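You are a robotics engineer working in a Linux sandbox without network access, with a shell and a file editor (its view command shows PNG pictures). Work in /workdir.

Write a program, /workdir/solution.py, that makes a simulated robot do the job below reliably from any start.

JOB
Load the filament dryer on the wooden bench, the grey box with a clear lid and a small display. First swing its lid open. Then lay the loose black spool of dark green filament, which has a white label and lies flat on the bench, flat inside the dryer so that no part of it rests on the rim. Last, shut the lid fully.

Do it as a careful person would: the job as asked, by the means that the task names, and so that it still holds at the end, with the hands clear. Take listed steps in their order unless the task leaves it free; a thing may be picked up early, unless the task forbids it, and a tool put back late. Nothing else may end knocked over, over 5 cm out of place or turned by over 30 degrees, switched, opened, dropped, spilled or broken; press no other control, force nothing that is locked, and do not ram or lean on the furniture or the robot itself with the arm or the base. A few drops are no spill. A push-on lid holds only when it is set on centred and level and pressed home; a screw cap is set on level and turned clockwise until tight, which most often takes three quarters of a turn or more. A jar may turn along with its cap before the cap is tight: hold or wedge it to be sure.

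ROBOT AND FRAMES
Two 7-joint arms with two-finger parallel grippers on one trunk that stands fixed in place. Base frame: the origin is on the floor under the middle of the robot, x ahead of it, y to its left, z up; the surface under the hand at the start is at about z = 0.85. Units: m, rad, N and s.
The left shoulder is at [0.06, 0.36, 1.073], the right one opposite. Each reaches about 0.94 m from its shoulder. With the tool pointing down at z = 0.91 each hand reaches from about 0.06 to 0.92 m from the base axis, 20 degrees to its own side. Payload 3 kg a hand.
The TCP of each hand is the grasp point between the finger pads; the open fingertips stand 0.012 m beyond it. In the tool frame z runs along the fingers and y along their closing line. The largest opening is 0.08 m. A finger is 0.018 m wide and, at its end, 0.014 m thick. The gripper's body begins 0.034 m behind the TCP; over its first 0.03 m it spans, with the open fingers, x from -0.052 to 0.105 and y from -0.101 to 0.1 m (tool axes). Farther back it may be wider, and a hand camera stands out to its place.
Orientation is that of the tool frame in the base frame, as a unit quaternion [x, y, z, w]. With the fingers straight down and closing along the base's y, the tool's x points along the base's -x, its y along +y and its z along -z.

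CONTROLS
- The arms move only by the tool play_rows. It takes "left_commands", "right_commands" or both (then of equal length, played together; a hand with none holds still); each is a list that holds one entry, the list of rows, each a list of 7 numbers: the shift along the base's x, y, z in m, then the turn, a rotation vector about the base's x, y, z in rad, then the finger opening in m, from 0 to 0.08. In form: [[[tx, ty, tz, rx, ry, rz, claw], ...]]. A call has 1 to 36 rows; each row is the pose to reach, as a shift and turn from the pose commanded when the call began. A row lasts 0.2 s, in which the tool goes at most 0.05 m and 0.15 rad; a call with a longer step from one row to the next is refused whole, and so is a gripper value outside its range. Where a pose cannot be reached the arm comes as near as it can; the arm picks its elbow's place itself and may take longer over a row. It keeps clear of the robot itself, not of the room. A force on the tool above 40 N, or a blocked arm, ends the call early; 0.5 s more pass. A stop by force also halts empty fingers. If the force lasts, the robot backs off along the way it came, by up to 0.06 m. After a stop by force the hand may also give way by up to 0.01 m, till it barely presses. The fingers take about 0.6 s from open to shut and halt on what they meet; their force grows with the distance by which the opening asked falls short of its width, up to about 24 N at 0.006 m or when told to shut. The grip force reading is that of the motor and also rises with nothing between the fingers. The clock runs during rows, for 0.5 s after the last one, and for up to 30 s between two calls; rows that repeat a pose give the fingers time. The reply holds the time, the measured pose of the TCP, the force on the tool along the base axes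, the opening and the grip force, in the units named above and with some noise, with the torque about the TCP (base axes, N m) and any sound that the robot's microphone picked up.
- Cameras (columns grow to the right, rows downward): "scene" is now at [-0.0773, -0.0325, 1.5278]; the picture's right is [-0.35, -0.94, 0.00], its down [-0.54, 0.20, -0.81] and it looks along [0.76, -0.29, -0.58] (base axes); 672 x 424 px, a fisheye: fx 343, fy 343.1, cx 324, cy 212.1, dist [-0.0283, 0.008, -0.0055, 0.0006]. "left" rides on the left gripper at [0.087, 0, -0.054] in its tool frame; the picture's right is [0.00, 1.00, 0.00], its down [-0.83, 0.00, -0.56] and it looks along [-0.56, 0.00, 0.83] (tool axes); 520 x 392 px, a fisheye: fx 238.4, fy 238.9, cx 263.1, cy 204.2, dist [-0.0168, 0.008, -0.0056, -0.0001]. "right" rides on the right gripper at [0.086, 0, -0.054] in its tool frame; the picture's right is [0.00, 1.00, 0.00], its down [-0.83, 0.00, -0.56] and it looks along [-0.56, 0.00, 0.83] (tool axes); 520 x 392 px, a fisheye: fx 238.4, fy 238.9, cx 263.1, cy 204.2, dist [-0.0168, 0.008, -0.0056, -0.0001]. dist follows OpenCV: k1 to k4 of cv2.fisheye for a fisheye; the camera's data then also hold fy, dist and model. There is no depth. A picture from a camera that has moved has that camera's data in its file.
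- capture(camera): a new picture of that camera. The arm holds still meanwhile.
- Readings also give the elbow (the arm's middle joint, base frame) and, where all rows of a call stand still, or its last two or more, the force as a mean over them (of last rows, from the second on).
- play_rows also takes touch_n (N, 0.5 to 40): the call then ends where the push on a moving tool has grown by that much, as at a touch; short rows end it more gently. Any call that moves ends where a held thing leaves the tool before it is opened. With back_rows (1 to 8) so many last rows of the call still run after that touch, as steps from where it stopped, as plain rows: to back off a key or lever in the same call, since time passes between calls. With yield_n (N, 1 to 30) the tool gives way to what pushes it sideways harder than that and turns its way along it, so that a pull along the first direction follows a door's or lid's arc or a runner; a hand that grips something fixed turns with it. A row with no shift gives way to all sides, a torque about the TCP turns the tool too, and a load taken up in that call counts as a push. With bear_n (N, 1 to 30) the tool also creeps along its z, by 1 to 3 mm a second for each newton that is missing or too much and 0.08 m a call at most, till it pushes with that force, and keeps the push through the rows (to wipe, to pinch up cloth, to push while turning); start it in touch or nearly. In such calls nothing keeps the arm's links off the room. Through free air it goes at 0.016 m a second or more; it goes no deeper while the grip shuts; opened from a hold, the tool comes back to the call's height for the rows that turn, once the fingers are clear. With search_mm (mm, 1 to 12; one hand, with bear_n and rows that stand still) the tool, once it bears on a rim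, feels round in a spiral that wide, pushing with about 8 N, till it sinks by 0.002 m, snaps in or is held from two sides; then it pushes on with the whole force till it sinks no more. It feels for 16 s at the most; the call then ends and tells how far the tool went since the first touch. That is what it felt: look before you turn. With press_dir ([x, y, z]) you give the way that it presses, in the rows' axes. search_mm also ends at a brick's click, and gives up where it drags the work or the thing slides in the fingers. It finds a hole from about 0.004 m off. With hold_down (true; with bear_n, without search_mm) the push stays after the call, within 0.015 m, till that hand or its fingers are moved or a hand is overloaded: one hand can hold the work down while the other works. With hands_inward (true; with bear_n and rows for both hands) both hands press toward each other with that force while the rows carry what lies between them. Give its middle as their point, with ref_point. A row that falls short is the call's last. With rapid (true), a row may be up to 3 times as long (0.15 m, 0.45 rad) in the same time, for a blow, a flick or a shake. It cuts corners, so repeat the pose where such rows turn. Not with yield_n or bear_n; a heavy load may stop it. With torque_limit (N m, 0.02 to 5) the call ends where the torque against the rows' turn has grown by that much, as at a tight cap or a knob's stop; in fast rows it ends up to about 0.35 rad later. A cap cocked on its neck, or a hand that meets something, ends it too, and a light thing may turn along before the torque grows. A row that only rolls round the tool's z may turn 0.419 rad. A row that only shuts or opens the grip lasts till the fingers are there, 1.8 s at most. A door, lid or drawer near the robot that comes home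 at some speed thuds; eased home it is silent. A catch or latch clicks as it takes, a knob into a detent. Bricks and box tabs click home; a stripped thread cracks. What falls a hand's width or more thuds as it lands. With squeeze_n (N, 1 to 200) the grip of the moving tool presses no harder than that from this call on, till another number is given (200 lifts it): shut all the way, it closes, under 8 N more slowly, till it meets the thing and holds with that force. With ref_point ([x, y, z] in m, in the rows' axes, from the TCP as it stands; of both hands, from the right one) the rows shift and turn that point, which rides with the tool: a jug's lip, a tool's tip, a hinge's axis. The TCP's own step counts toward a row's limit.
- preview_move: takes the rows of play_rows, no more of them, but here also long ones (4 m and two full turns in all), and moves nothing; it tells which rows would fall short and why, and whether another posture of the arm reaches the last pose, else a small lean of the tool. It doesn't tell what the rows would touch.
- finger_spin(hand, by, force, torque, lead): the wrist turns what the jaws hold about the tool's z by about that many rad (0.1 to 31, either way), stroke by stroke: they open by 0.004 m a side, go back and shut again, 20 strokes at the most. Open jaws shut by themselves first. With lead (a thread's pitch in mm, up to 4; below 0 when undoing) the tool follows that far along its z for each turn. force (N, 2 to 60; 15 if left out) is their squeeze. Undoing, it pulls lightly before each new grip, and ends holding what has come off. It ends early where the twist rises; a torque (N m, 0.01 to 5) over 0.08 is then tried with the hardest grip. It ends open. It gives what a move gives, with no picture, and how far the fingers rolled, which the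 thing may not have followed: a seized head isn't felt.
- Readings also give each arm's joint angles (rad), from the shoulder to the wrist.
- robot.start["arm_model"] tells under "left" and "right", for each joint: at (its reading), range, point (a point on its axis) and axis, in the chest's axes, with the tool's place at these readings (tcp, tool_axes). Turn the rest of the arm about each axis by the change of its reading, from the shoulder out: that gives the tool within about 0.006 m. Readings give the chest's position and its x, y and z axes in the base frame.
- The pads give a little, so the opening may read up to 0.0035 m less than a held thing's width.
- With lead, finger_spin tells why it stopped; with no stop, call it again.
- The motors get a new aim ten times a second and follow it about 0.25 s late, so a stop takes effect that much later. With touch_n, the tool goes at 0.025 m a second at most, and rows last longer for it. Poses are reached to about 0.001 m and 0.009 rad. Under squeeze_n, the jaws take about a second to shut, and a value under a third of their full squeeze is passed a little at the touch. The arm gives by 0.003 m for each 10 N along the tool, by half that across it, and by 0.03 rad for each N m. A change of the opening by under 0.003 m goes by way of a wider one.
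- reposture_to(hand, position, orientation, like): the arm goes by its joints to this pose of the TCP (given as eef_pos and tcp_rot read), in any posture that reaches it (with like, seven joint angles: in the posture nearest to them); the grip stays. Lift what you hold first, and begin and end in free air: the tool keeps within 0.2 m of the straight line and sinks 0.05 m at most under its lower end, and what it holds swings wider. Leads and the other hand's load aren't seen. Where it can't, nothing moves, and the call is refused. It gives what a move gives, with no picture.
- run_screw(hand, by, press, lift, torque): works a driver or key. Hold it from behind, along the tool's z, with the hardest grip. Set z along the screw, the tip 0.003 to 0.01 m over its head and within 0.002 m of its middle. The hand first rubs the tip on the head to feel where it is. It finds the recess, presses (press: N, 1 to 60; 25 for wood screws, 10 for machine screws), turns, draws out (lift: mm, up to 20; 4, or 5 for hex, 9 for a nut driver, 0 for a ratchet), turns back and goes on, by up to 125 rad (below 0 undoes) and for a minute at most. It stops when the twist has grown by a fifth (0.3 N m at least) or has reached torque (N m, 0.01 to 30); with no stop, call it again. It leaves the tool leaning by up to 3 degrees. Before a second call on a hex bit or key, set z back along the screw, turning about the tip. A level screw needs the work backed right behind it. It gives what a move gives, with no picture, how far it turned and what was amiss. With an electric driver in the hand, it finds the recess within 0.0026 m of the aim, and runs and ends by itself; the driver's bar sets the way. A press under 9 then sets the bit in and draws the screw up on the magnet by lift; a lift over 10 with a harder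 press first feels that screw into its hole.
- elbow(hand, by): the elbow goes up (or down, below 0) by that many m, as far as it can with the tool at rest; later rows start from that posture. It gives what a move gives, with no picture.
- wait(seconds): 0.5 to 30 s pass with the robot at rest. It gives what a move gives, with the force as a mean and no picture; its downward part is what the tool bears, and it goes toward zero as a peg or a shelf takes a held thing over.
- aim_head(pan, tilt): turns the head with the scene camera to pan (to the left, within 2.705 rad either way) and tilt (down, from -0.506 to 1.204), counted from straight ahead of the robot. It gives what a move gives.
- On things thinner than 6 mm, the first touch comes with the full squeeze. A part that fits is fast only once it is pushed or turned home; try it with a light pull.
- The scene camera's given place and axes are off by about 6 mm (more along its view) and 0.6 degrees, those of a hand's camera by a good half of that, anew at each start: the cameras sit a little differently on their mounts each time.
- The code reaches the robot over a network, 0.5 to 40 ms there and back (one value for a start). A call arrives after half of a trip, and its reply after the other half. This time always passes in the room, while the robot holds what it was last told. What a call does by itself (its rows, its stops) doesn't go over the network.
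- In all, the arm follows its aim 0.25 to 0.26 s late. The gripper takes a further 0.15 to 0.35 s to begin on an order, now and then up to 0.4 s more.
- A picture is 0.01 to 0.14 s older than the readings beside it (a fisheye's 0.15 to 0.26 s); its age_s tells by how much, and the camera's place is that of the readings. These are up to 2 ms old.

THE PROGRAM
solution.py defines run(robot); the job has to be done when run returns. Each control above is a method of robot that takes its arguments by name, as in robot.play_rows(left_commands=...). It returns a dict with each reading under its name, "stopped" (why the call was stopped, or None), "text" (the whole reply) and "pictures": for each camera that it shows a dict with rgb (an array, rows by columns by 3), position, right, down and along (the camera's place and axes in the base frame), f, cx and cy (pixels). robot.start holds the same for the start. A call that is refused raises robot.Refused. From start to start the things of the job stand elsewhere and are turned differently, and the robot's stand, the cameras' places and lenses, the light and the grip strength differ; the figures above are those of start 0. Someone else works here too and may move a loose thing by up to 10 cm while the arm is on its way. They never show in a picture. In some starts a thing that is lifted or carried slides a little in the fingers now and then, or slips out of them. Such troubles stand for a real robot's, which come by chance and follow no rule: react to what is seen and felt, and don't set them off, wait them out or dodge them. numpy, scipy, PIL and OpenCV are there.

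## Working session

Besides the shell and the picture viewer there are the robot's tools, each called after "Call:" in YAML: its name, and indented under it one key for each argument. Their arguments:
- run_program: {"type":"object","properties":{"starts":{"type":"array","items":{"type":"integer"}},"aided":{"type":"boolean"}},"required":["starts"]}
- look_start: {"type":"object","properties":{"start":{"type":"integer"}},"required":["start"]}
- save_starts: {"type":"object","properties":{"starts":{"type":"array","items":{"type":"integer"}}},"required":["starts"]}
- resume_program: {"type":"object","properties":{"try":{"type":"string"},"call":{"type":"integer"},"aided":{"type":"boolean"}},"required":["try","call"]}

Start 0 reads:
clock: 0.0
left_eef_pos: [0.5245, 0.3782, 1.3323]
left_tcp_rot: [0.0, 1.0, 0.0, 0.0]
left_wrist_force: [0.2, 0.4, 0.2]
left_wrist_torque: [0.01, 0.03, 0.02]
left_grip_width: 0.0798
left_finger_force: 0.1
left_joint angles: [-0.003, -0.225, -0.03, 1.644, -0.007, 1.723, -0.033]
left_elbow: [0.0698, 0.3627, 1.4005]
right_eef_pos: [0.4549, -0.1685, 1.3255]
right_tcp_rot: [0.0, 1.0, 0.0, 0.0]
right_wrist_force: [0.3, -0.1, -1.2]
right_wrist_torque: [0.01, -0.01, 0.0]
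right_grip_width: 0.08
right_finger_force: 0.0
right_joint angles: [0.241, -0.318, 0.164, 1.747, 0.052, 1.707, 0.403]
right_elbow: [0.0344, -0.3502, 1.3997]
chest position: [-0.0001, -0.0001, 1.0731]
chest axes: [[1.0, 0.0, 0.0], [0.0, 1.0, 0.0], [0.0, 0.0, 1.0]]
head pan, tilt: [-0.36, 0.62]
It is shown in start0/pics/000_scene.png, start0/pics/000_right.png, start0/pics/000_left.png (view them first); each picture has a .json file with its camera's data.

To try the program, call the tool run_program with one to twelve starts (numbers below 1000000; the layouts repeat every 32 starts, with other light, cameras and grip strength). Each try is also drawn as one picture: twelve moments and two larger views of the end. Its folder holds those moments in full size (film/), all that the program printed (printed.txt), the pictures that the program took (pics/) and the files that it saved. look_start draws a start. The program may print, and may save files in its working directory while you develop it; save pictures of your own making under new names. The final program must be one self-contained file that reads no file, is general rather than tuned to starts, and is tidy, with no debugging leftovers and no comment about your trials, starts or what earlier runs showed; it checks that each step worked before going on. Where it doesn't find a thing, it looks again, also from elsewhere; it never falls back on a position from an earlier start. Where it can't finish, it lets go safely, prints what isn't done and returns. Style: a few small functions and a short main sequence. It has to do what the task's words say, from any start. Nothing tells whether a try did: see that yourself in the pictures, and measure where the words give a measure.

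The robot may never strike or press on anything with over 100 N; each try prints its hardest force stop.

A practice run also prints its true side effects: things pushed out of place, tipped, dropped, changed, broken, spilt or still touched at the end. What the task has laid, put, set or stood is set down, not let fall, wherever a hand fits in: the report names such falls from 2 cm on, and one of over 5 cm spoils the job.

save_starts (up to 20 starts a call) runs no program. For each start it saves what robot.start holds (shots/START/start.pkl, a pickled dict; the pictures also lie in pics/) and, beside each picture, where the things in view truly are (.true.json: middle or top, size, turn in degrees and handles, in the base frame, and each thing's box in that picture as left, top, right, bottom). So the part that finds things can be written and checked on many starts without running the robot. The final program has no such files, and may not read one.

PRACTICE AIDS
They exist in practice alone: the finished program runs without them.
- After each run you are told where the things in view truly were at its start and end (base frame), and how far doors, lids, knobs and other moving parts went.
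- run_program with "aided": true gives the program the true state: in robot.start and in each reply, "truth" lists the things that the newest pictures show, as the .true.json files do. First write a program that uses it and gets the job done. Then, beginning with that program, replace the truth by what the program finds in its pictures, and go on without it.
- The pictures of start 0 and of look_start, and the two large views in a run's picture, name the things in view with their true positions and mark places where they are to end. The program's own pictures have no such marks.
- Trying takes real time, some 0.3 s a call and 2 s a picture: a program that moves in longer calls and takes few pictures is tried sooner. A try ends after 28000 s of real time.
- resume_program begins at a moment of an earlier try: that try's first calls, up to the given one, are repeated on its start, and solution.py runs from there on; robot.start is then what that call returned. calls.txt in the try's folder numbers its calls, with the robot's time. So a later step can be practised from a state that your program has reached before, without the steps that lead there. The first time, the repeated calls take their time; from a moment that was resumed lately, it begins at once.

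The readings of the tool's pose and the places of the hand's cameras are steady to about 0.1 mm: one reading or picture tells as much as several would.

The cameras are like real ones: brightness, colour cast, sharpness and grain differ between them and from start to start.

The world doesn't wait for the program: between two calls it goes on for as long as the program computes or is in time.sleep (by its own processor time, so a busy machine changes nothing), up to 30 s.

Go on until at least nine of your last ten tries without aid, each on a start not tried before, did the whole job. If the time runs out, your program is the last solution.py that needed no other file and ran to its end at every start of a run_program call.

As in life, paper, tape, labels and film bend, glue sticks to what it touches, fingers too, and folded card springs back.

```bash
cd /workdir; ls -laR . | head -50; nproc; free -g; python3 -c "import sys, numpy, scipy, cv2; print(sys.version, numpy.__version__, scipy.__version__, cv2.__version__)"
```

```text
.:
total 16
drwxr-xr-x  4 agent agent 4096 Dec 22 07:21 .
drwxr-xr-x 22 root  root  4096 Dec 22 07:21 ..
drwxr-xr-x  2 agent agent 4096 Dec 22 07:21 pics
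drwxr-xr-x  3 agent agent 4096 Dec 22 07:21 start0

./pics:
total 8
drwxr-xr-x 2 agent agent 4096 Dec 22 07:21 .
drwxr-xr-x 4 agent agent 4096 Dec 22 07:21 ..

./start0:
total 12
drwxr-xr-x 3 agent agent 4096 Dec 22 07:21 .
drwxr-xr-x 4 agent agent 4096 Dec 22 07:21 ..
drwxr-xr-x 2 agent agent 4096 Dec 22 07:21 pics

./start0/pics:
total 936
drwxr-xr-x 2 agent agent   4096 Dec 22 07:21 .
drwxr-xr-x 3 agent agent   4096 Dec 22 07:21 ..
-rw-r--r-- 1 agent agent    270 Jan  1  1970 000_left.json
-rw-r--r-- 1 agent agent 259167 Jan  1  1970 000_left.png
-rw-r--r-- 1 agent agent    272 Jan  1  1970 000_right.json
-rw-r--r-- 1 agent agent 268191 Jan  1  1970 000_right.png
-rw-r--r-- 1 agent agent    276 Jan  1  1970 000_scene.json
-rw-r--r-- 1 agent agent 403438 Jan  1  1970 000_scene.png
2
               total        used        free      shared  buff/cache   available
Mem:               3           0           3           0           0           3
Swap:              0           0           0
3.13.15 (main, Aug  5 2026, 12:25:43) [GCC 15.3.0] 2.3.5 1.16.1 4.12.0
```

View /workdir/start0/pics/000_scene.png

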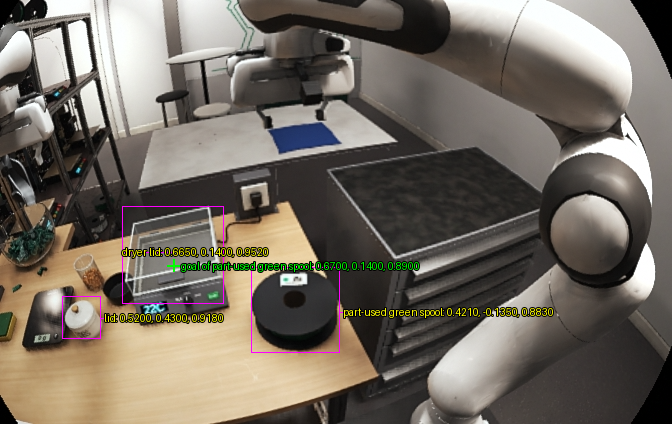

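View /workdir/start0/pics/000_right.png

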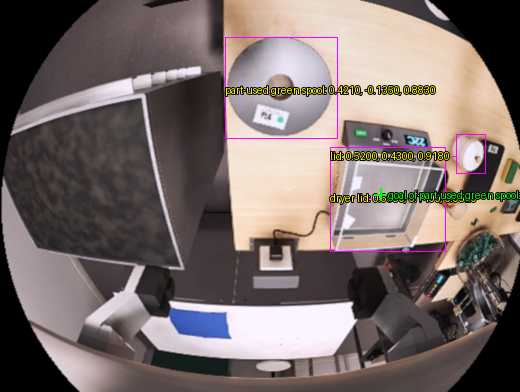

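View /workdir/start0/pics/000_left.png

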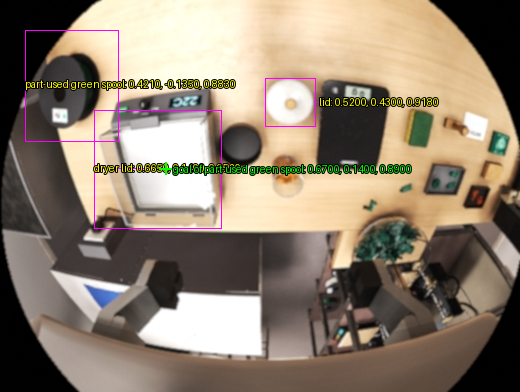

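Call:
save_starts:
  starts: [0,1,2,3,4,5,6,7,8,9,10,11,12,13,14,15,16,17,18,19]

```text
shots/0: start.pkl, pics/000_scene.true.json, pics/000_right.true.json, pics/000_left.true.json
shots/1: start.pkl, pics/000_scene.true.json, pics/000_right.true.json, pics/000_left.true.json
shots/2: start.pkl, pics/000_scene.true.json, pics/000_right.true.json, pics/000_left.true.json
shots/3: start.pkl, pics/000_scene.true.json, pics/000_right.true.json, pics/000_left.true.json
shots/4: start.pkl, pics/000_scene.true.json, pics/000_right.true.json, pics/000_left.true.json
shots/5: start.pkl, pics/000_scene.true.json, pics/000_right.true.json, pics/000_left.true.json
shots/6: start.pkl, pics/000_scene.true.json, pics/000_right.true.json, pics/000_left.true.json
shots/7: start.pkl, pics/000_scene.true.json, pics/000_right.true.json, pics/000_left.true.json
shots/8: start.pkl, pics/000_scene.true.json, pics/000_right.true.json, pics/000_left.true.json
shots/9: start.pkl, pics/000_scene.true.json, pics/000_right.true.json, pics/000_left.true.json
shots/10: start.pkl, pics/000_scene.true.json, pics/000_right.true.json, pics/000_left.true.json
shots/11: start.pkl, pics/000_scene.true.json, pics/000_right.true.json, pics/000_left.true.json
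shots/12: start.pkl, pics/000_scene.true.json, pics/000_right.true.json, pics/000_left.true.json
shots/13: start.pkl, pics/000_scene.true.json, pics/000_right.true.json, pics/000_left.true.json
shots/14: start.pkl, pics/000_scene.true.json, pics/000_right.true.json, pics/000_left.true.json
shots/15: start.pkl, pics/000_scene.true.json, pics/000_right.true.json, pics/000_left.true.json
shots/16: start.pkl, pics/000_scene.true.json, pics/000_right.true.json, pics/000_left.true.json
shots/17: start.pkl, pics/000_scene.true.json, pics/000_right.true.json, pics/000_left.true.json
shots/18: start.pkl, pics/000_scene.true.json, pics/000_right.true.json, pics/000_left.true.json
shots/19: start.pkl, pics/000_scene.true.json, pics/000_right.true.json, pics/000_left.true.json
```

```bash
cd /workdir; cat start0/pics/*.json; echo; ls -R shots | head -30
```

```text
{"position": [0.4383, 0.3769, 1.3857], "right": [-0.001, 1.0, 0.0011], "down": [0.8274, 0.0002, 0.5616], "along": [0.5616, 0.0014, -0.8274], "f": 238.4, "cx": 263.1, "cy": 204.2, "fy": 238.9, "dist": [-0.0168, 0.008, -0.0056, -0.0001], "model": "fisheye", "age_s": 0.21}{"position": [0.368, -0.169, 1.3789], "right": [-0.0005, 1.0, 0.0013], "down": [0.8276, -0.0003, 0.5614], "along": [0.5614, 0.0014, -0.8276], "f": 238.4, "cx": 263.1, "cy": 204.2, "fy": 238.9, "dist": [-0.0168, 0.008, -0.0056, -0.0001], "model": "fisheye", "age_s": 0.202}{"position": [-0.0773, -0.0325, 1.5278], "right": [-0.3512, -0.9363, 0.0], "down": [-0.5431, 0.2037, -0.8146], "along": [0.7627, -0.286, -0.5801], "f": 343.0, "cx": 324.0, "cy": 212.1, "fy": 343.1, "dist": [-0.0283, 0.008, -0.0055, 0.0006], "model": "fisheye", "age_s": 0.243}
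shots:
0
1
10
11
12
13
14
15
16
17
18
19
2
3
4
5
6
7
8
9

shots/0:
pics
start.pkl

shots/0/pics:
000_left.json
000_left.png
000_left.true.json
```

```bash
cd /workdir; ls shots/0/pics; cat shots/0/pics/*.true.json; echo; python3 -c "
import pickle
s=pickle.load(open('shots/0/start.pkl','rb'))
for k,v in s.items():
    if k=='pictures':
        for c,p in v.items(): print(c,{a:(b.shape if hasattr(b,'shape') and a=='rgb' else b) for a,b in p.items()})
    else: print(k,':',v)
"
```

```text
000_left.json
000_left.png
000_left.true.json
000_right.json
000_right.png
000_right.true.json
000_scene.json
000_scene.png
000_scene.true.json
{"time_s": 0.0, "things": [{"name": "dryer lid", "centre": [0.665, 0.14, 0.952], "handles": [[0.533, 0.14, 0.957]], "moves": "turns", "axis": [0.0, 1.0, 0.0], "pivot": [0.796, 0.14, 0.913], "now": -0.0, "shut_open": [0.0, 105.0], "box": [94, 110, 221, 228]}, {"name": "part-used green spool", "centre": [0.421, -0.135, 0.883], "size": [0.2, 0.2, 0.066], "yaw": 75.0, "tilt": 0, "foot_top_z": [0.85, 0.916], "box": [25, 30, 118, 141]}, {"name": "filament dryer", "top": [0.67, 0.14, 0.89], "size": [0.23, 0.23], "yaw": -90.0}, {"name": "lid", "centre": [0.52, 0.43, 0.918], "size": [0.096, 0.096, 0.044], "yaw": -90.0, "tilt": 0, "foot_top_z": [0.896, 0.94], "handles": [[0.52, 0.43, 0.935]], "box": [265, 78, 315, 126]}]}{"time_s": 0.0, "things": [{"name": "dryer lid", "centre": [0.665, 0.14, 0.952], "handles": [[0.533, 0.14, 0.957]], "moves": "turns", "axis": [0.0, 1.0, 0.0], "pivot": [0.796, 0.14, 0.913], "now": -0.0, "shut_open": [0.0, 105.0], "box": [330, 147, 445, 251]}, {"name": "part-used green spool", "centre": [0.421, -0.135, 0.883], "size": [0.2, 0.2, 0.066], "yaw": 75.0, "tilt": 0, "foot_top_z": [0.85, 0.916], "box": [225, 37, 337, 138]}, {"name":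 "filament dryer", "top": [0.67, 0.14, 0.89], "size": [0.23, 0.23], "yaw": -90.0}, {"name": "lid", "centre": [0.52, 0.43, 0.918], "size": [0.096, 0.096, 0.044], "yaw": -90.0, "tilt": 0, "foot_top_z": [0.896, 0.94], "handles": [[0.52, 0.43, 0.935]], "box": [456, 134, 485, 173]}]}{"time_s": 0.0, "things": [{"name": "dryer lid", "centre": [0.665, 0.14, 0.952], "handles": [[0.533, 0.14, 0.957]], "moves": "turns", "axis": [0.0, 1.0, 0.0], "pivot": [0.796, 0.14, 0.913], "now": -0.0, "shut_open": [0.0, 105.0], "box": [122, 206, 223, 303]}, {"name": "part-used green spool", "centre": [0.421, -0.135, 0.883], "size": [0.2, 0.2, 0.066], "yaw": 75.0, "tilt": 0, "foot_top_z": [0.85, 0.916], "box": [251, 267, 339, 352]}, {"name": "filament dryer", "top": [0.67, 0.14, 0.89], "size": [0.23, 0.23], "yaw": -90.0}, {"name": "lid", "centre": [0.52, 0.43, 0.918], "size": [0.096, 0.096, 0.044], "yaw": -90.0, "tilt": 0, "foot_top_z": [0.896, 0.94], "handles": [[0.52, 0.43, 0.935]], "box": [62, 296, 100, 338]}]}
stopped : None
text : clock: 0.0
left_eef_pos: [0.5245, 0.3782, 1.3323]
left_tcp_rot: [0.0, 1.0, 0.0, 0.0]
left_wrist_force: [0.2, 0.4, 0.2]
left_wrist_torque: [0.01, 0.03, 0.02]
left_grip_width: 0.0798
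left_finger_force: 0.1
left_joint angles: [-0.003, -0.225, -0.03, 1.644, -0.007, 1.723, -0.033]
left_elbow: [0.0698, 0.3627, 1.4005]
right_eef_pos: [0.4549, -0.1685, 1.3255]
right_tcp_rot: [0.0, 1.0, 0.0, 0.0]
right_wrist_force: [0.3, -0.1, -1.2]
right_wrist_torque: [0.01, -0.01, 0.0]
right_grip_width: 0.08
right_finger_force: 0.0
right_joint angles: [0.241, -0.318, 0.164, 1.747, 0.052, 1.707, 0.403]
right_elbow: [0.0344, -0.3502, 1.3997]
chest position: [-0.0001, -0.0001, 1.0731]
chest axes: [[1.0, 0.0, 0.0], [0.0, 1.0, 0.0], [0.0, 0.0, 1.0]]
head pan, tilt: [-0.36, 0.62]
clock : 0.0
left_eef_pos : [0.5245, 0.3782, 1.3323]
left_tcp_rot : [0.0, 1.0, 0.0, 0.0]
left_wrist_force : [0.2, 0.4, 0.2]
left_wrist_torque : [0.01, 0.03, 0.02]
left_grip_width : 0.0798
left_finger_force : 0.1
left_joint angles : [-0.003, -0.225, -0.03, 1.644, -0.007, 1.723, -0.033]
left_elbow : [0.0698, 0.3627, 1.4005]
right_eef_pos : [0.4549, -0.1685, 1.3255]
right_tcp_rot : [0.0, 1.0, 0.0, 0.0]
right_wrist_force : [0.3, -0.1, -1.2]
right_wrist_torque : [0.01, -0.01, 0.0]
right_grip_width : 0.08
right_finger_force : 0.0
right_joint angles : [0.241, -0.318, 0.164, 1.747, 0.052, 1.707, 0.403]
right_elbow : [0.0344, -0.3502, 1.3997]
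chest position : [-0.0001, -0.0001, 1.0731]
chest axes : [[1.0, 0.0, 0.0], [0.0, 1.0, 0.0], [0.0, 0.0, 1.0]]
head pan, tilt : [-0.36, 0.62]
scene {'position': array([-0.0773, -0.0325,  1.5278]), 'right': array([-0.3512, -0.9363,  0.    ]), 'down': array([-0.5431,  0.2037, -0.8146]), 'along': array([ 0.7627, -0.286 , -0.5801]), 'f': 343.0, 'cx': 324.0, 'cy': 212.1, 'fy': 343.1, 'dist': array([-0.0283,  0.008 , -0.0055,  0.0006]), 'model': 'fisheye', 'age_s': 0.243, 'rgb': (424, 672, 3)}
right {'position': array([ 0.368 , -0.169 ,  1.3789]), 'right': array([-5.0e-04,  1.0e+00,  1.3e-03]), 'down': array([ 8.276e-01, -3.000e-04,  5.614e-01]), 'along': array([ 0.5614,  0.0014, -0.8276]), 'f': 238.4, 'cx': 263.1, 'cy': 204.2, 'fy': 238.9, 'dist': array([-0.0168,  0.008 , -0.0056, -0.0001]), 'model': 'fisheye', 'age_s': 0.202, 'rgb': (392, 520, 3)}
left {'position': array([0.4383, 0.3769, 1.3857]), 'right': array([-0.001 ,  1.    ,  0.0011]), 'down': array([8.274e-01, 2.000e-04, 5.616e-01]), 'along': array([ 0.5616,  0.0014, -0.8274]), 'f': 238.4, 'cx': 263.1, 'cy': 204.2, 'fy': 238.9, 'dist': array([-0.0168,  0.008 , -0.0056, -0.0001]), 'model': 'fisheye', 'age_s': 0.21, 'rgb': (392, 520, 3)}
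arm_model : {'left': {'at': [-0.00419, -0.2255, -0.02897, 1.64358, -0.00646, 1.72334, -0.03334], 'range': [[-2.86234, 2.86234], [-1.72788, 1.72788], [-2.86234, 2.86234], [0.10472, 3.03687], [-2.86234, 2.86234], [-0.57596, 3.12414], [-3.64774, 2.07694]], 'point': [[0.06, 0.36, 0.0], [0.06, 0.36, 0.0], [-0.0107, 0.3597, 0.308], [0.0697, 0.3624, 0.3264], [0.4365, 0.3752, 0.4664], [0.4365, 0.3752, 0.4664], [0.5244, 0.3781, 0.3594]], 'axis': [[0.0, 0.0, -1.0], [-0.0041, 1.0, 0.0], [0.2236, 0.0009, -0.9747], [-0.0323, 0.9995, -0.0065], [-0.9878, -0.0329, -0.1521], [-0.0333, 0.9994, 0.0], [-0.0001, 0.0, 1.0]], 'slides': [False, False, False, False, False, False, False], 'tcp': [0.5244, 0.3781, 0.2594], 'tool_axes': [[-1.0, 0.0, -0.0001], [0.0, 1.0, 0.0], [0.0001, 0.0, -1.0]]}, 'right': {'at': [0.24033, -0.3173, 0.16389, 1.74742, 0.05166, 1.70763, 0.40335], 'range': [[-2.86234, 2.86234], [-1.72788, 1.72788], [-2.86234, 2.86234], [0.10472, 3.03687], [-2.86234, 2.86234], [-0.57596, 3.12414], [-3.64774, 2.07694]], 'point': [[0.06, -0.36, 0.0], [0.06, -0.36, 0.0], [-0.0358, -0.3835, 0.3002], [0.0361, -0.352, 0.3256], [0.3741, -0.2032, 0.4595], [0.3741, -0.2032, 0.4595], [0.455, -0.1687, 0.3525]], 'axis': [[0.0, 0.0, 1.0], [-0.238, 0.9713, 0.0], [-0.3031, -0.0743, 0.9501], [-0.3855, 0.9213, -0.0509], [0.9112, 0.3888, 0.1361], [-0.3924, 0.9198, 0.0002], [-0.0003, 0.0001, -1.0]], 'slides': [False, False, False, False, False, False, False], 'tcp': [0.4549, -0.1686, 0.2525], 'tool_axes': [[-1.0, 0.0001, 0.0003], [0.0001, 1.0, 0.0001], [-0.0003, 0.0001, -1.0]]}}
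```

Call:
save_starts:
  starts: [20,21,22,23,24,25,26,27,28,29,30,31]

```text
shots/20: start.pkl, pics/000_scene.true.json, pics/000_right.true.json, pics/000_left.true.json
shots/21: start.pkl, pics/000_scene.true.json, pics/000_right.true.json, pics/000_left.true.json
shots/22: start.pkl, pics/000_scene.true.json, pics/000_right.true.json, pics/000_left.true.json
shots/23: start.pkl, pics/000_scene.true.json, pics/000_right.true.json, pics/000_left.true.json
shots/24: start.pkl, pics/000_scene.true.json, pics/000_right.true.json, pics/000_left.true.json
shots/25: start.pkl, pics/000_scene.true.json, pics/000_right.true.json, pics/000_left.true.json
shots/26: start.pkl, pics/000_scene.true.json, pics/000_right.true.json, pics/000_left.true.json
shots/27: start.pkl, pics/000_scene.true.json, pics/000_right.true.json, pics/000_left.true.json
shots/28: start.pkl, pics/000_scene.true.json, pics/000_right.true.json, pics/000_left.true.json
shots/29: start.pkl, pics/000_scene.true.json, pics/000_right.true.json, pics/000_left.true.json
shots/30: start.pkl, pics/000_scene.true.json, pics/000_right.true.json, pics/000_left.true.json
shots/31: start.pkl, pics/000_scene.true.json, pics/000_right.true.json, pics/000_left.true.json
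```

```bash
cd /workdir; mkdir -p dev; cat > dev/summ.py <<'E'
import json,pickle,glob,sys,numpy as np
for s in range(32):
    try: st=pickle.load(open(f'shots/{s}/start.pkl','rb'))
    except Exception as e: continue
    th={}
    for c in ['scene','left','right']:
        try:
            for t in json.load(open(f'shots/{s}/pics/000_{c}.true.json'))['things']: th[t['name']]=t
        except Exception as e: print('no',c)
    L=th.get('dryer lid');D=th.get('filament dryer');S=th.get('part-used green spool')
    print(s,'D',D and (D['top'],D['size'],D['yaw']),'L',L and (L['handles'],L['pivot'],L['now'],L['shut_open']),'S',S and (S['centre'],S['size'],S['yaw']))
    print('    ',[ (k,v.get('centre',v.get('top'))) for k,v in th.items() if k not in('dryer lid','filament dryer','part-used green spool')], st['left_eef_pos'],st['right_eef_pos'],st['chest position'],st['head pan, tilt'])
E
python3 dev/summ.py
```

```text
0 D ([0.67, 0.14, 0.89], [0.23, 0.23], -90.0) L ([[0.533, 0.14, 0.957]], [0.796, 0.14, 0.913], -0.0, [0.0, 105.0]) S ([0.421, -0.135, 0.883], [0.2, 0.2, 0.066], 75.0)
     [('lid', [0.52, 0.43, 0.918])] [0.5245, 0.3782, 1.3323] [0.4549, -0.1685, 1.3255] [-0.0001, -0.0001, 1.0731] [-0.36, 0.62]
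1 D ([0.77, 0.09, 0.89], [0.23, 0.23], -90.0) L ([[0.633, 0.09, 0.957]], [0.896, 0.09, 0.913], -0.0, [0.0, 105.0]) S ([0.573, -0.195, 0.883], [0.2, 0.2, 0.066], -44.0)
     [] [0.4518, 0.1761, 1.394] [0.5102, -0.2026, 1.3258] [0.0001, 0.0, 1.073] [0.038, 0.354]
2 D ([0.77, 0.14, 0.89], [0.23, 0.23], -90.0) L ([[0.633, 0.14, 0.957]], [0.896, 0.14, 0.913], -0.0, [0.0, 105.0]) S ([0.617, -0.135, 0.883], [0.2, 0.2, 0.066], 57.0)
     [] [0.5042, 0.2736, 1.3372] [0.5172, -0.1797, 1.3585] [-0.0, 0.0, 1.0732] [-0.101, 0.937]
3 D ([0.72, 0.09, 0.89], [0.23, 0.23], -90.0) L ([[0.583, 0.09, 0.957]], [0.846, 0.09, 0.913], -0.0, [0.0, 105.0]) S ([0.519, -0.155, 0.883], [0.2, 0.2, 0.066], 6.0)
     [] [0.4197, 0.2436, 1.4096] [0.4539, -0.1715, 1.4091] [-0.0001, -0.0, 1.0729] [0.18, 0.616]
4 D ([0.77, 0.14, 0.89], [0.23, 0.23], -90.0) L ([[0.633, 0.14, 0.957]], [0.896, 0.14, 0.913], -0.0, [0.0, 105.0]) S ([0.533, -0.128, 0.883], [0.2, 0.2, 0.066], -95.0)
     [] [0.4053, 0.2667, 1.372] [0.4022, -0.0816, 1.4101] [0.0001, 0.0001, 1.0729] [-0.26, 0.85]
5 D ([0.72, 0.14, 0.89], [0.23, 0.23], -90.0) L ([[0.583, 0.14, 0.957]], [0.846, 0.14, 0.913], -0.0, [0.0, 105.0]) S ([0.502, -0.153, 0.883], [0.2, 0.2, 0.066], -10.0)
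     [('lid', [0.57, 0.43, 0.918])] [0.5115, 0.3674, 1.3438] [0.3992, -0.095, 1.3921] [-0.0001, -0.0001, 1.0729] [0.236, 0.541]
6 D ([0.77, 0.09, 0.89], [0.23, 0.23], -90.0) L ([[0.633, 0.09, 0.957]], [0.896, 0.09, 0.913], -0.0, [0.0, 105.0]) S ([0.639, -0.198, 0.883], [0.2, 0.2, 0.066], -176.0)
     [] [0.4323, 0.2202, 1.3773] [0.5161, -0.2458, 1.3791] [0.0001, -0.0, 1.0731] [0.087, 0.6]
7 D ([0.72, 0.09, 0.89], [0.23, 0.23], -90.0) L ([[0.583, 0.09, 0.957]], [0.846, 0.09, 0.913], -0.0, [0.0, 105.0]) S ([0.512, -0.197, 0.883], [0.2, 0.2, 0.066], 29.0)
     [] [0.4391, 0.2063, 1.4095] [0.4944, -0.2368, 1.3882] [0.0, 0.0001, 1.0729] [-0.396, 0.644]
8 D ([0.72, 0.09, 0.89], [0.23, 0.23], -90.0) L ([[0.583, 0.09, 0.957]], [0.846, 0.09, 0.913], -0.0, [0.0, 105.0]) S ([0.538, -0.187, 0.883], [0.2, 0.2, 0.066], 36.0)
     [] [0.4416, 0.2007, 1.4049] [0.4506, -0.1796, 1.405] [0.0002, 0.0001, 1.073] [0.031, 0.627]
9 D ([0.67, 0.14, 0.89], [0.23, 0.23], -90.0) L ([[0.533, 0.14, 0.957]], [0.796, 0.14, 0.913], -0.0, [0.0, 105.0]) S ([0.538, -0.113, 0.883], [0.2, 0.2, 0.066], -11.0)
     [] [0.5285, 0.3698, 1.3672] [0.5677, -0.2044, 1.3153] [0.0001, 0.0001, 1.073] [0.438, 0.798]
10 D ([0.72, 0.14, 0.89], [0.23, 0.23], -90.0) L ([[0.583, 0.14, 0.957]], [0.846, 0.14, 0.913], -0.0, [0.0, 105.0]) S ([0.533, -0.146, 0.883], [0.2, 0.2, 0.066], 140.0)
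     [('lid', [0.57, 0.43, 0.918])] [0.4441, 0.2862, 1.3166] [0.5219, -0.1279, 1.3481] [-0.0001, -0.0001, 1.073] [-0.328, 0.977]
11 D ([0.72, 0.14, 0.89], [0.23, 0.23], -90.0) L ([[0.583, 0.14, 0.957]], [0.846, 0.14, 0.913], -0.0, [0.0, 105.0]) S ([0.423, -0.153, 0.883], [0.2, 0.2, 0.066], -165.0)
     [] [0.4345, 0.2161, 1.4133] [0.4727, -0.1091, 1.3677] [0.0001, 0.0001, 1.0731] [0.386, 1.044]
12 D ([0.77, 0.14, 0.89], [0.23, 0.23], -90.0) L ([[0.633, 0.14, 0.957]], [0.896, 0.14, 0.913], -0.0, [0.0, 105.0]) S ([0.606, -0.145, 0.883], [0.2, 0.2, 0.066], -141.0)
     [] [0.5368, 0.2622, 1.3339] [0.4564, -0.1648, 1.405] [-0.0002, 0.0001, 1.073] [0.332, 0.639]
13 D ([0.67, 0.14, 0.89], [0.23, 0.23], -90.0) L ([[0.533, 0.14, 0.957]], [0.796, 0.14, 0.913], -0.0, [0.0, 105.0]) S ([0.435, -0.161, 0.883], [0.2, 0.2, 0.066], 178.0)
     [('lid', [0.52, 0.43, 0.918])] [0.5337, 0.3069, 1.342] [0.4728, -0.1089, 1.3197] [-0.0002, -0.0001, 1.0729] [-0.049, 0.672]
14 D ([0.67, 0.14, 0.89], [0.23, 0.23], -90.0) L ([[0.533, 0.14, 0.957]], [0.796, 0.14, 0.913], -0.0, [0.0, 105.0]) S ([0.364, -0.126, 0.883], [0.2, 0.2, 0.066], -11.0)
     [('lid', [0.52, 0.43, 0.918])] [0.5718, 0.2755, 1.3212] [0.5331, -0.1569, 1.3273] [-0.0, 0.0, 1.0731] [0.035, 0.668]
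15 D ([0.72, 0.19, 0.89], [0.23, 0.23], -90.0) L ([[0.583, 0.19, 0.957]], [0.846, 0.19, 0.913], -0.0, [0.0, 105.0]) S ([0.428, -0.094, 0.883], [0.2, 0.2, 0.066], -149.0)
     [('lid', [0.57, 0.48, 0.918])] [0.497, 0.3236, 1.3291] [0.4003, -0.0907, 1.3966] [0.0, 0.0001, 1.0732] [-0.323, 1.124]
16 D ([0.67, 0.14, 0.89], [0.23, 0.23], -90.0) L ([[0.533, 0.14, 0.957]], [0.796, 0.14, 0.913], -0.0, [0.0, 105.0]) S ([0.492, -0.171, 0.883], [0.2, 0.2, 0.066], -89.0)
     [] [0.5101, 0.28, 1.3841] [0.3881, -0.1338, 1.416] [0.0, 0.0001, 1.0731] [-0.136, 0.646]
17 D ([0.77, 0.14, 0.89], [0.23, 0.23], -90.0) L ([[0.633, 0.14, 0.957]], [0.896, 0.14, 0.913], -0.0, [0.0, 105.0]) S ([0.722, -0.113, 0.883], [0.2, 0.2, 0.066], -6.0)
     [] [0.4729, 0.298, 1.3796] [0.4674, -0.1295, 1.3656] [-0.0, 0.0001, 1.0731] [0.291, 0.625]
18 D ([0.77, 0.09, 0.89], [0.23, 0.23], -90.0) L ([[0.633, 0.09, 0.957]], [0.896, 0.09, 0.913], -0.0, [0.0, 105.0]) S ([0.708, -0.192, 0.883], [0.2, 0.2, 0.066], -109.0)
     [] [0.4474, 0.1874, 1.3674] [0.4569, -0.1629, 1.3766] [0.0002, 0.0, 1.073] [0.342, 0.948]
19 D ([0.77, 0.14, 0.89], [0.23, 0.23], -90.0) L ([[0.633, 0.14, 0.957]], [0.896, 0.14, 0.913], -0.0, [0.0, 105.0]) S ([0.504, -0.143, 0.883], [0.2, 0.2, 0.066], 125.0)
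     [] [0.4418, 0.2004, 1.4099] [0.5061, -0.1233, 1.3518] [0.0, -0.0, 1.0732] [0.106, 0.365]
20 D ([0.72, 0.14, 0.89], [0.23, 0.23], -90.0) L ([[0.583, 0.14, 0.957]], [0.846, 0.14, 0.913], -0.0, [0.0, 105.0]) S ([0.548, -0.135, 0.883], [0.2, 0.2, 0.066], -119.0)
     [] [0.4134, 0.2539, 1.3986] [0.4757, -0.0954, 1.3583] [-0.0001, -0.0001, 1.0729] [0.204, 0.391]
21 D ([0.77, 0.14, 0.89], [0.23, 0.23], -90.0) L ([[0.633, 0.14, 0.957]], [0.896, 0.14, 0.913], -0.0, [0.0, 105.0]) S ([0.482, -0.149, 0.883], [0.2, 0.2, 0.066], 26.0)
     [] [0.4885, 0.3271, 1.3598] [0.473, -0.1083, 1.3674] [0.0, 0.0001, 1.073] [-0.187, 0.73]
22 D ([0.72, 0.14, 0.89], [0.23, 0.23], -90.0) L ([[0.583, 0.14, 0.957]], [0.846, 0.14, 0.913], -0.0, [0.0, 105.0]) S ([0.449, -0.122, 0.883], [0.2, 0.2, 0.066], 104.0)
     [('lid', [0.57, 0.43, 0.918])] [0.4688, 0.3408, 1.3417] [0.5675, -0.1961, 1.3262] [0.0001, -0.0001, 1.073] [-0.351, 0.883]
23 D ([0.72, 0.14, 0.89], [0.23, 0.23], -90.0) L ([[0.583, 0.14, 0.957]], [0.846, 0.14, 0.913], -0.0, [0.0, 105.0]) S ([0.425, -0.147, 0.883], [0.2, 0.2, 0.066], -74.0)
     [] [0.3931, 0.2844, 1.4044] [0.4772, -0.0871, 1.3197] [0.0, -0.0, 1.073] [0.18, 0.436]
24 D ([0.77, 0.14, 0.89], [0.23, 0.23], -90.0) L ([[0.633, 0.14, 0.957]], [0.896, 0.14, 0.913], -0.0, [0.0, 105.0]) S ([0.486, -0.138, 0.883], [0.2, 0.2, 0.066], -31.0)
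     [] [0.4134, 0.2543, 1.3998] [0.5137, -0.142, 1.3486] [0.0, 0.0, 1.0729] [0.216, 0.695]
25 D ([0.72, 0.19, 0.89], [0.23, 0.23], -90.0) L ([[0.583, 0.19, 0.957]], [0.846, 0.19, 0.913], -0.0, [0.0, 105.0]) S ([0.584, -0.099, 0.883], [0.2, 0.2, 0.066], 9.0)
     [] [0.3958, 0.281, 1.3886] [0.4798, -0.0693, 1.3339] [0.0001, 0.0001, 1.0728] [0.48, 0.611]
26 D ([0.77, 0.09, 0.89], [0.23, 0.23], -90.0) L ([[0.633, 0.09, 0.957]], [0.896, 0.09, 0.913], -0.0, [0.0, 105.0]) S ([0.595, -0.191, 0.883], [0.2, 0.2, 0.066], -148.0)
     [] [0.5121, 0.2429, 1.356] [0.5224, -0.1372, 1.3319] [-0.0001, 0.0001, 1.073] [-0.131, 0.408]
27 D ([0.72, 0.09, 0.89], [0.23, 0.23], -90.0) L ([[0.583, 0.09, 0.957]], [0.846, 0.09, 0.913], -0.0, [0.0, 105.0]) S ([0.647, -0.193, 0.883], [0.2, 0.2, 0.066], -121.0)
     [] [0.4795, 0.2585, 1.3901] [0.4493, -0.1832, 1.3345] [-0.0001, -0.0, 1.073] [-0.312, 0.616]
28 D ([0.77, 0.09, 0.89], [0.23, 0.23], -90.0) L ([[0.633, 0.09, 0.957]], [0.896, 0.09, 0.913], -0.0, [0.0, 105.0]) S ([0.597, -0.185, 0.883], [0.2, 0.2, 0.066], 167.0)
     [('lid', [0.62, 0.38, 0.918])] [0.4781, 0.2614, 1.3109] [0.4528, -0.1749, 1.4014] [0.0002, 0.0, 1.0728] [0.164, 0.593]
29 D ([0.72, 0.14, 0.89], [0.23, 0.23], -90.0) L ([[0.583, 0.14, 0.957]], [0.846, 0.14, 0.913], -0.0, [0.0, 105.0]) S ([0.588, -0.123, 0.883], [0.2, 0.2, 0.066], 168.0)
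     [('lid', [0.57, 0.43, 0.918])] [0.5531, 0.3611, 1.3454] [0.5141, -0.1216, 1.3109] [-0.0, 0.0001, 1.0731] [0.0, 0.942]
30 D ([0.67, 0.14, 0.89], [0.23, 0.23], -90.0) L ([[0.533, 0.14, 0.957]], [0.796, 0.14, 0.913], -0.0, [0.0, 105.0]) S ([0.489, -0.15, 0.883], [0.2, 0.2, 0.066], -138.0)
     [] [0.4394, 0.3004, 1.3922] [0.3942, -0.1148, 1.3994] [0.0, -0.0, 1.0731] [0.22, 0.698]
31 D ([0.72, 0.14, 0.89], [0.23, 0.23], -90.0) L ([[0.583, 0.14, 0.957]], [0.846, 0.14, 0.913], -0.0, [0.0, 105.0]) S ([0.534, -0.141, 0.883], [0.2, 0.2, 0.066], -55.0)
     [] [0.4186, 0.2449, 1.332] [0.4607, -0.1524, 1.3754] [0.0001, -0.0, 1.073] [0.084, 0.344]
```

```bash
cd /workdir; cat > dev/mont.py <<'E'
import pickle,sys,numpy as np,cv2
def mont(ims,cols,out):
    h=max(i.shape[0] for i in ims);w=max(i.shape[1] for i in ims)
    rows=(len(ims)+cols-1)//cols
    M=np.zeros((rows*h,cols*w,3),np.uint8)
    for k,i in enumerate(ims): M[k//cols*h:k//cols*h+i.shape[0],k%cols*w:k%cols*w+i.shape[1]]=i
    cv2.imwrite(out,M[:,:,::-1])
if __name__=='__main__':
    cam=sys.argv[1]; ims=[]
    for s in sys.argv[2:]:
        st=pickle.load(open(f'shots/{s}/start.pkl','rb'))
        im=st['pictures'][cam]['rgb'].copy(); cv2.putText(im,s,(5,20),0,0.7,(255,0,0),2); ims.append(im)
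    mont(ims,3,'dev/m.png')
E
python3 dev/mont.py scene 1 2 3 4 5 6 9 10 14; cp dev/m.png dev/m1.png; python3 dev/mont.py left 1 2 3 4 5 6 7 8 11;  cp dev/m.png dev/m2.png;  python3 dev/mont.py right 1 2 3 4 5 6 7 8 11;
```

```text
(no output)
```

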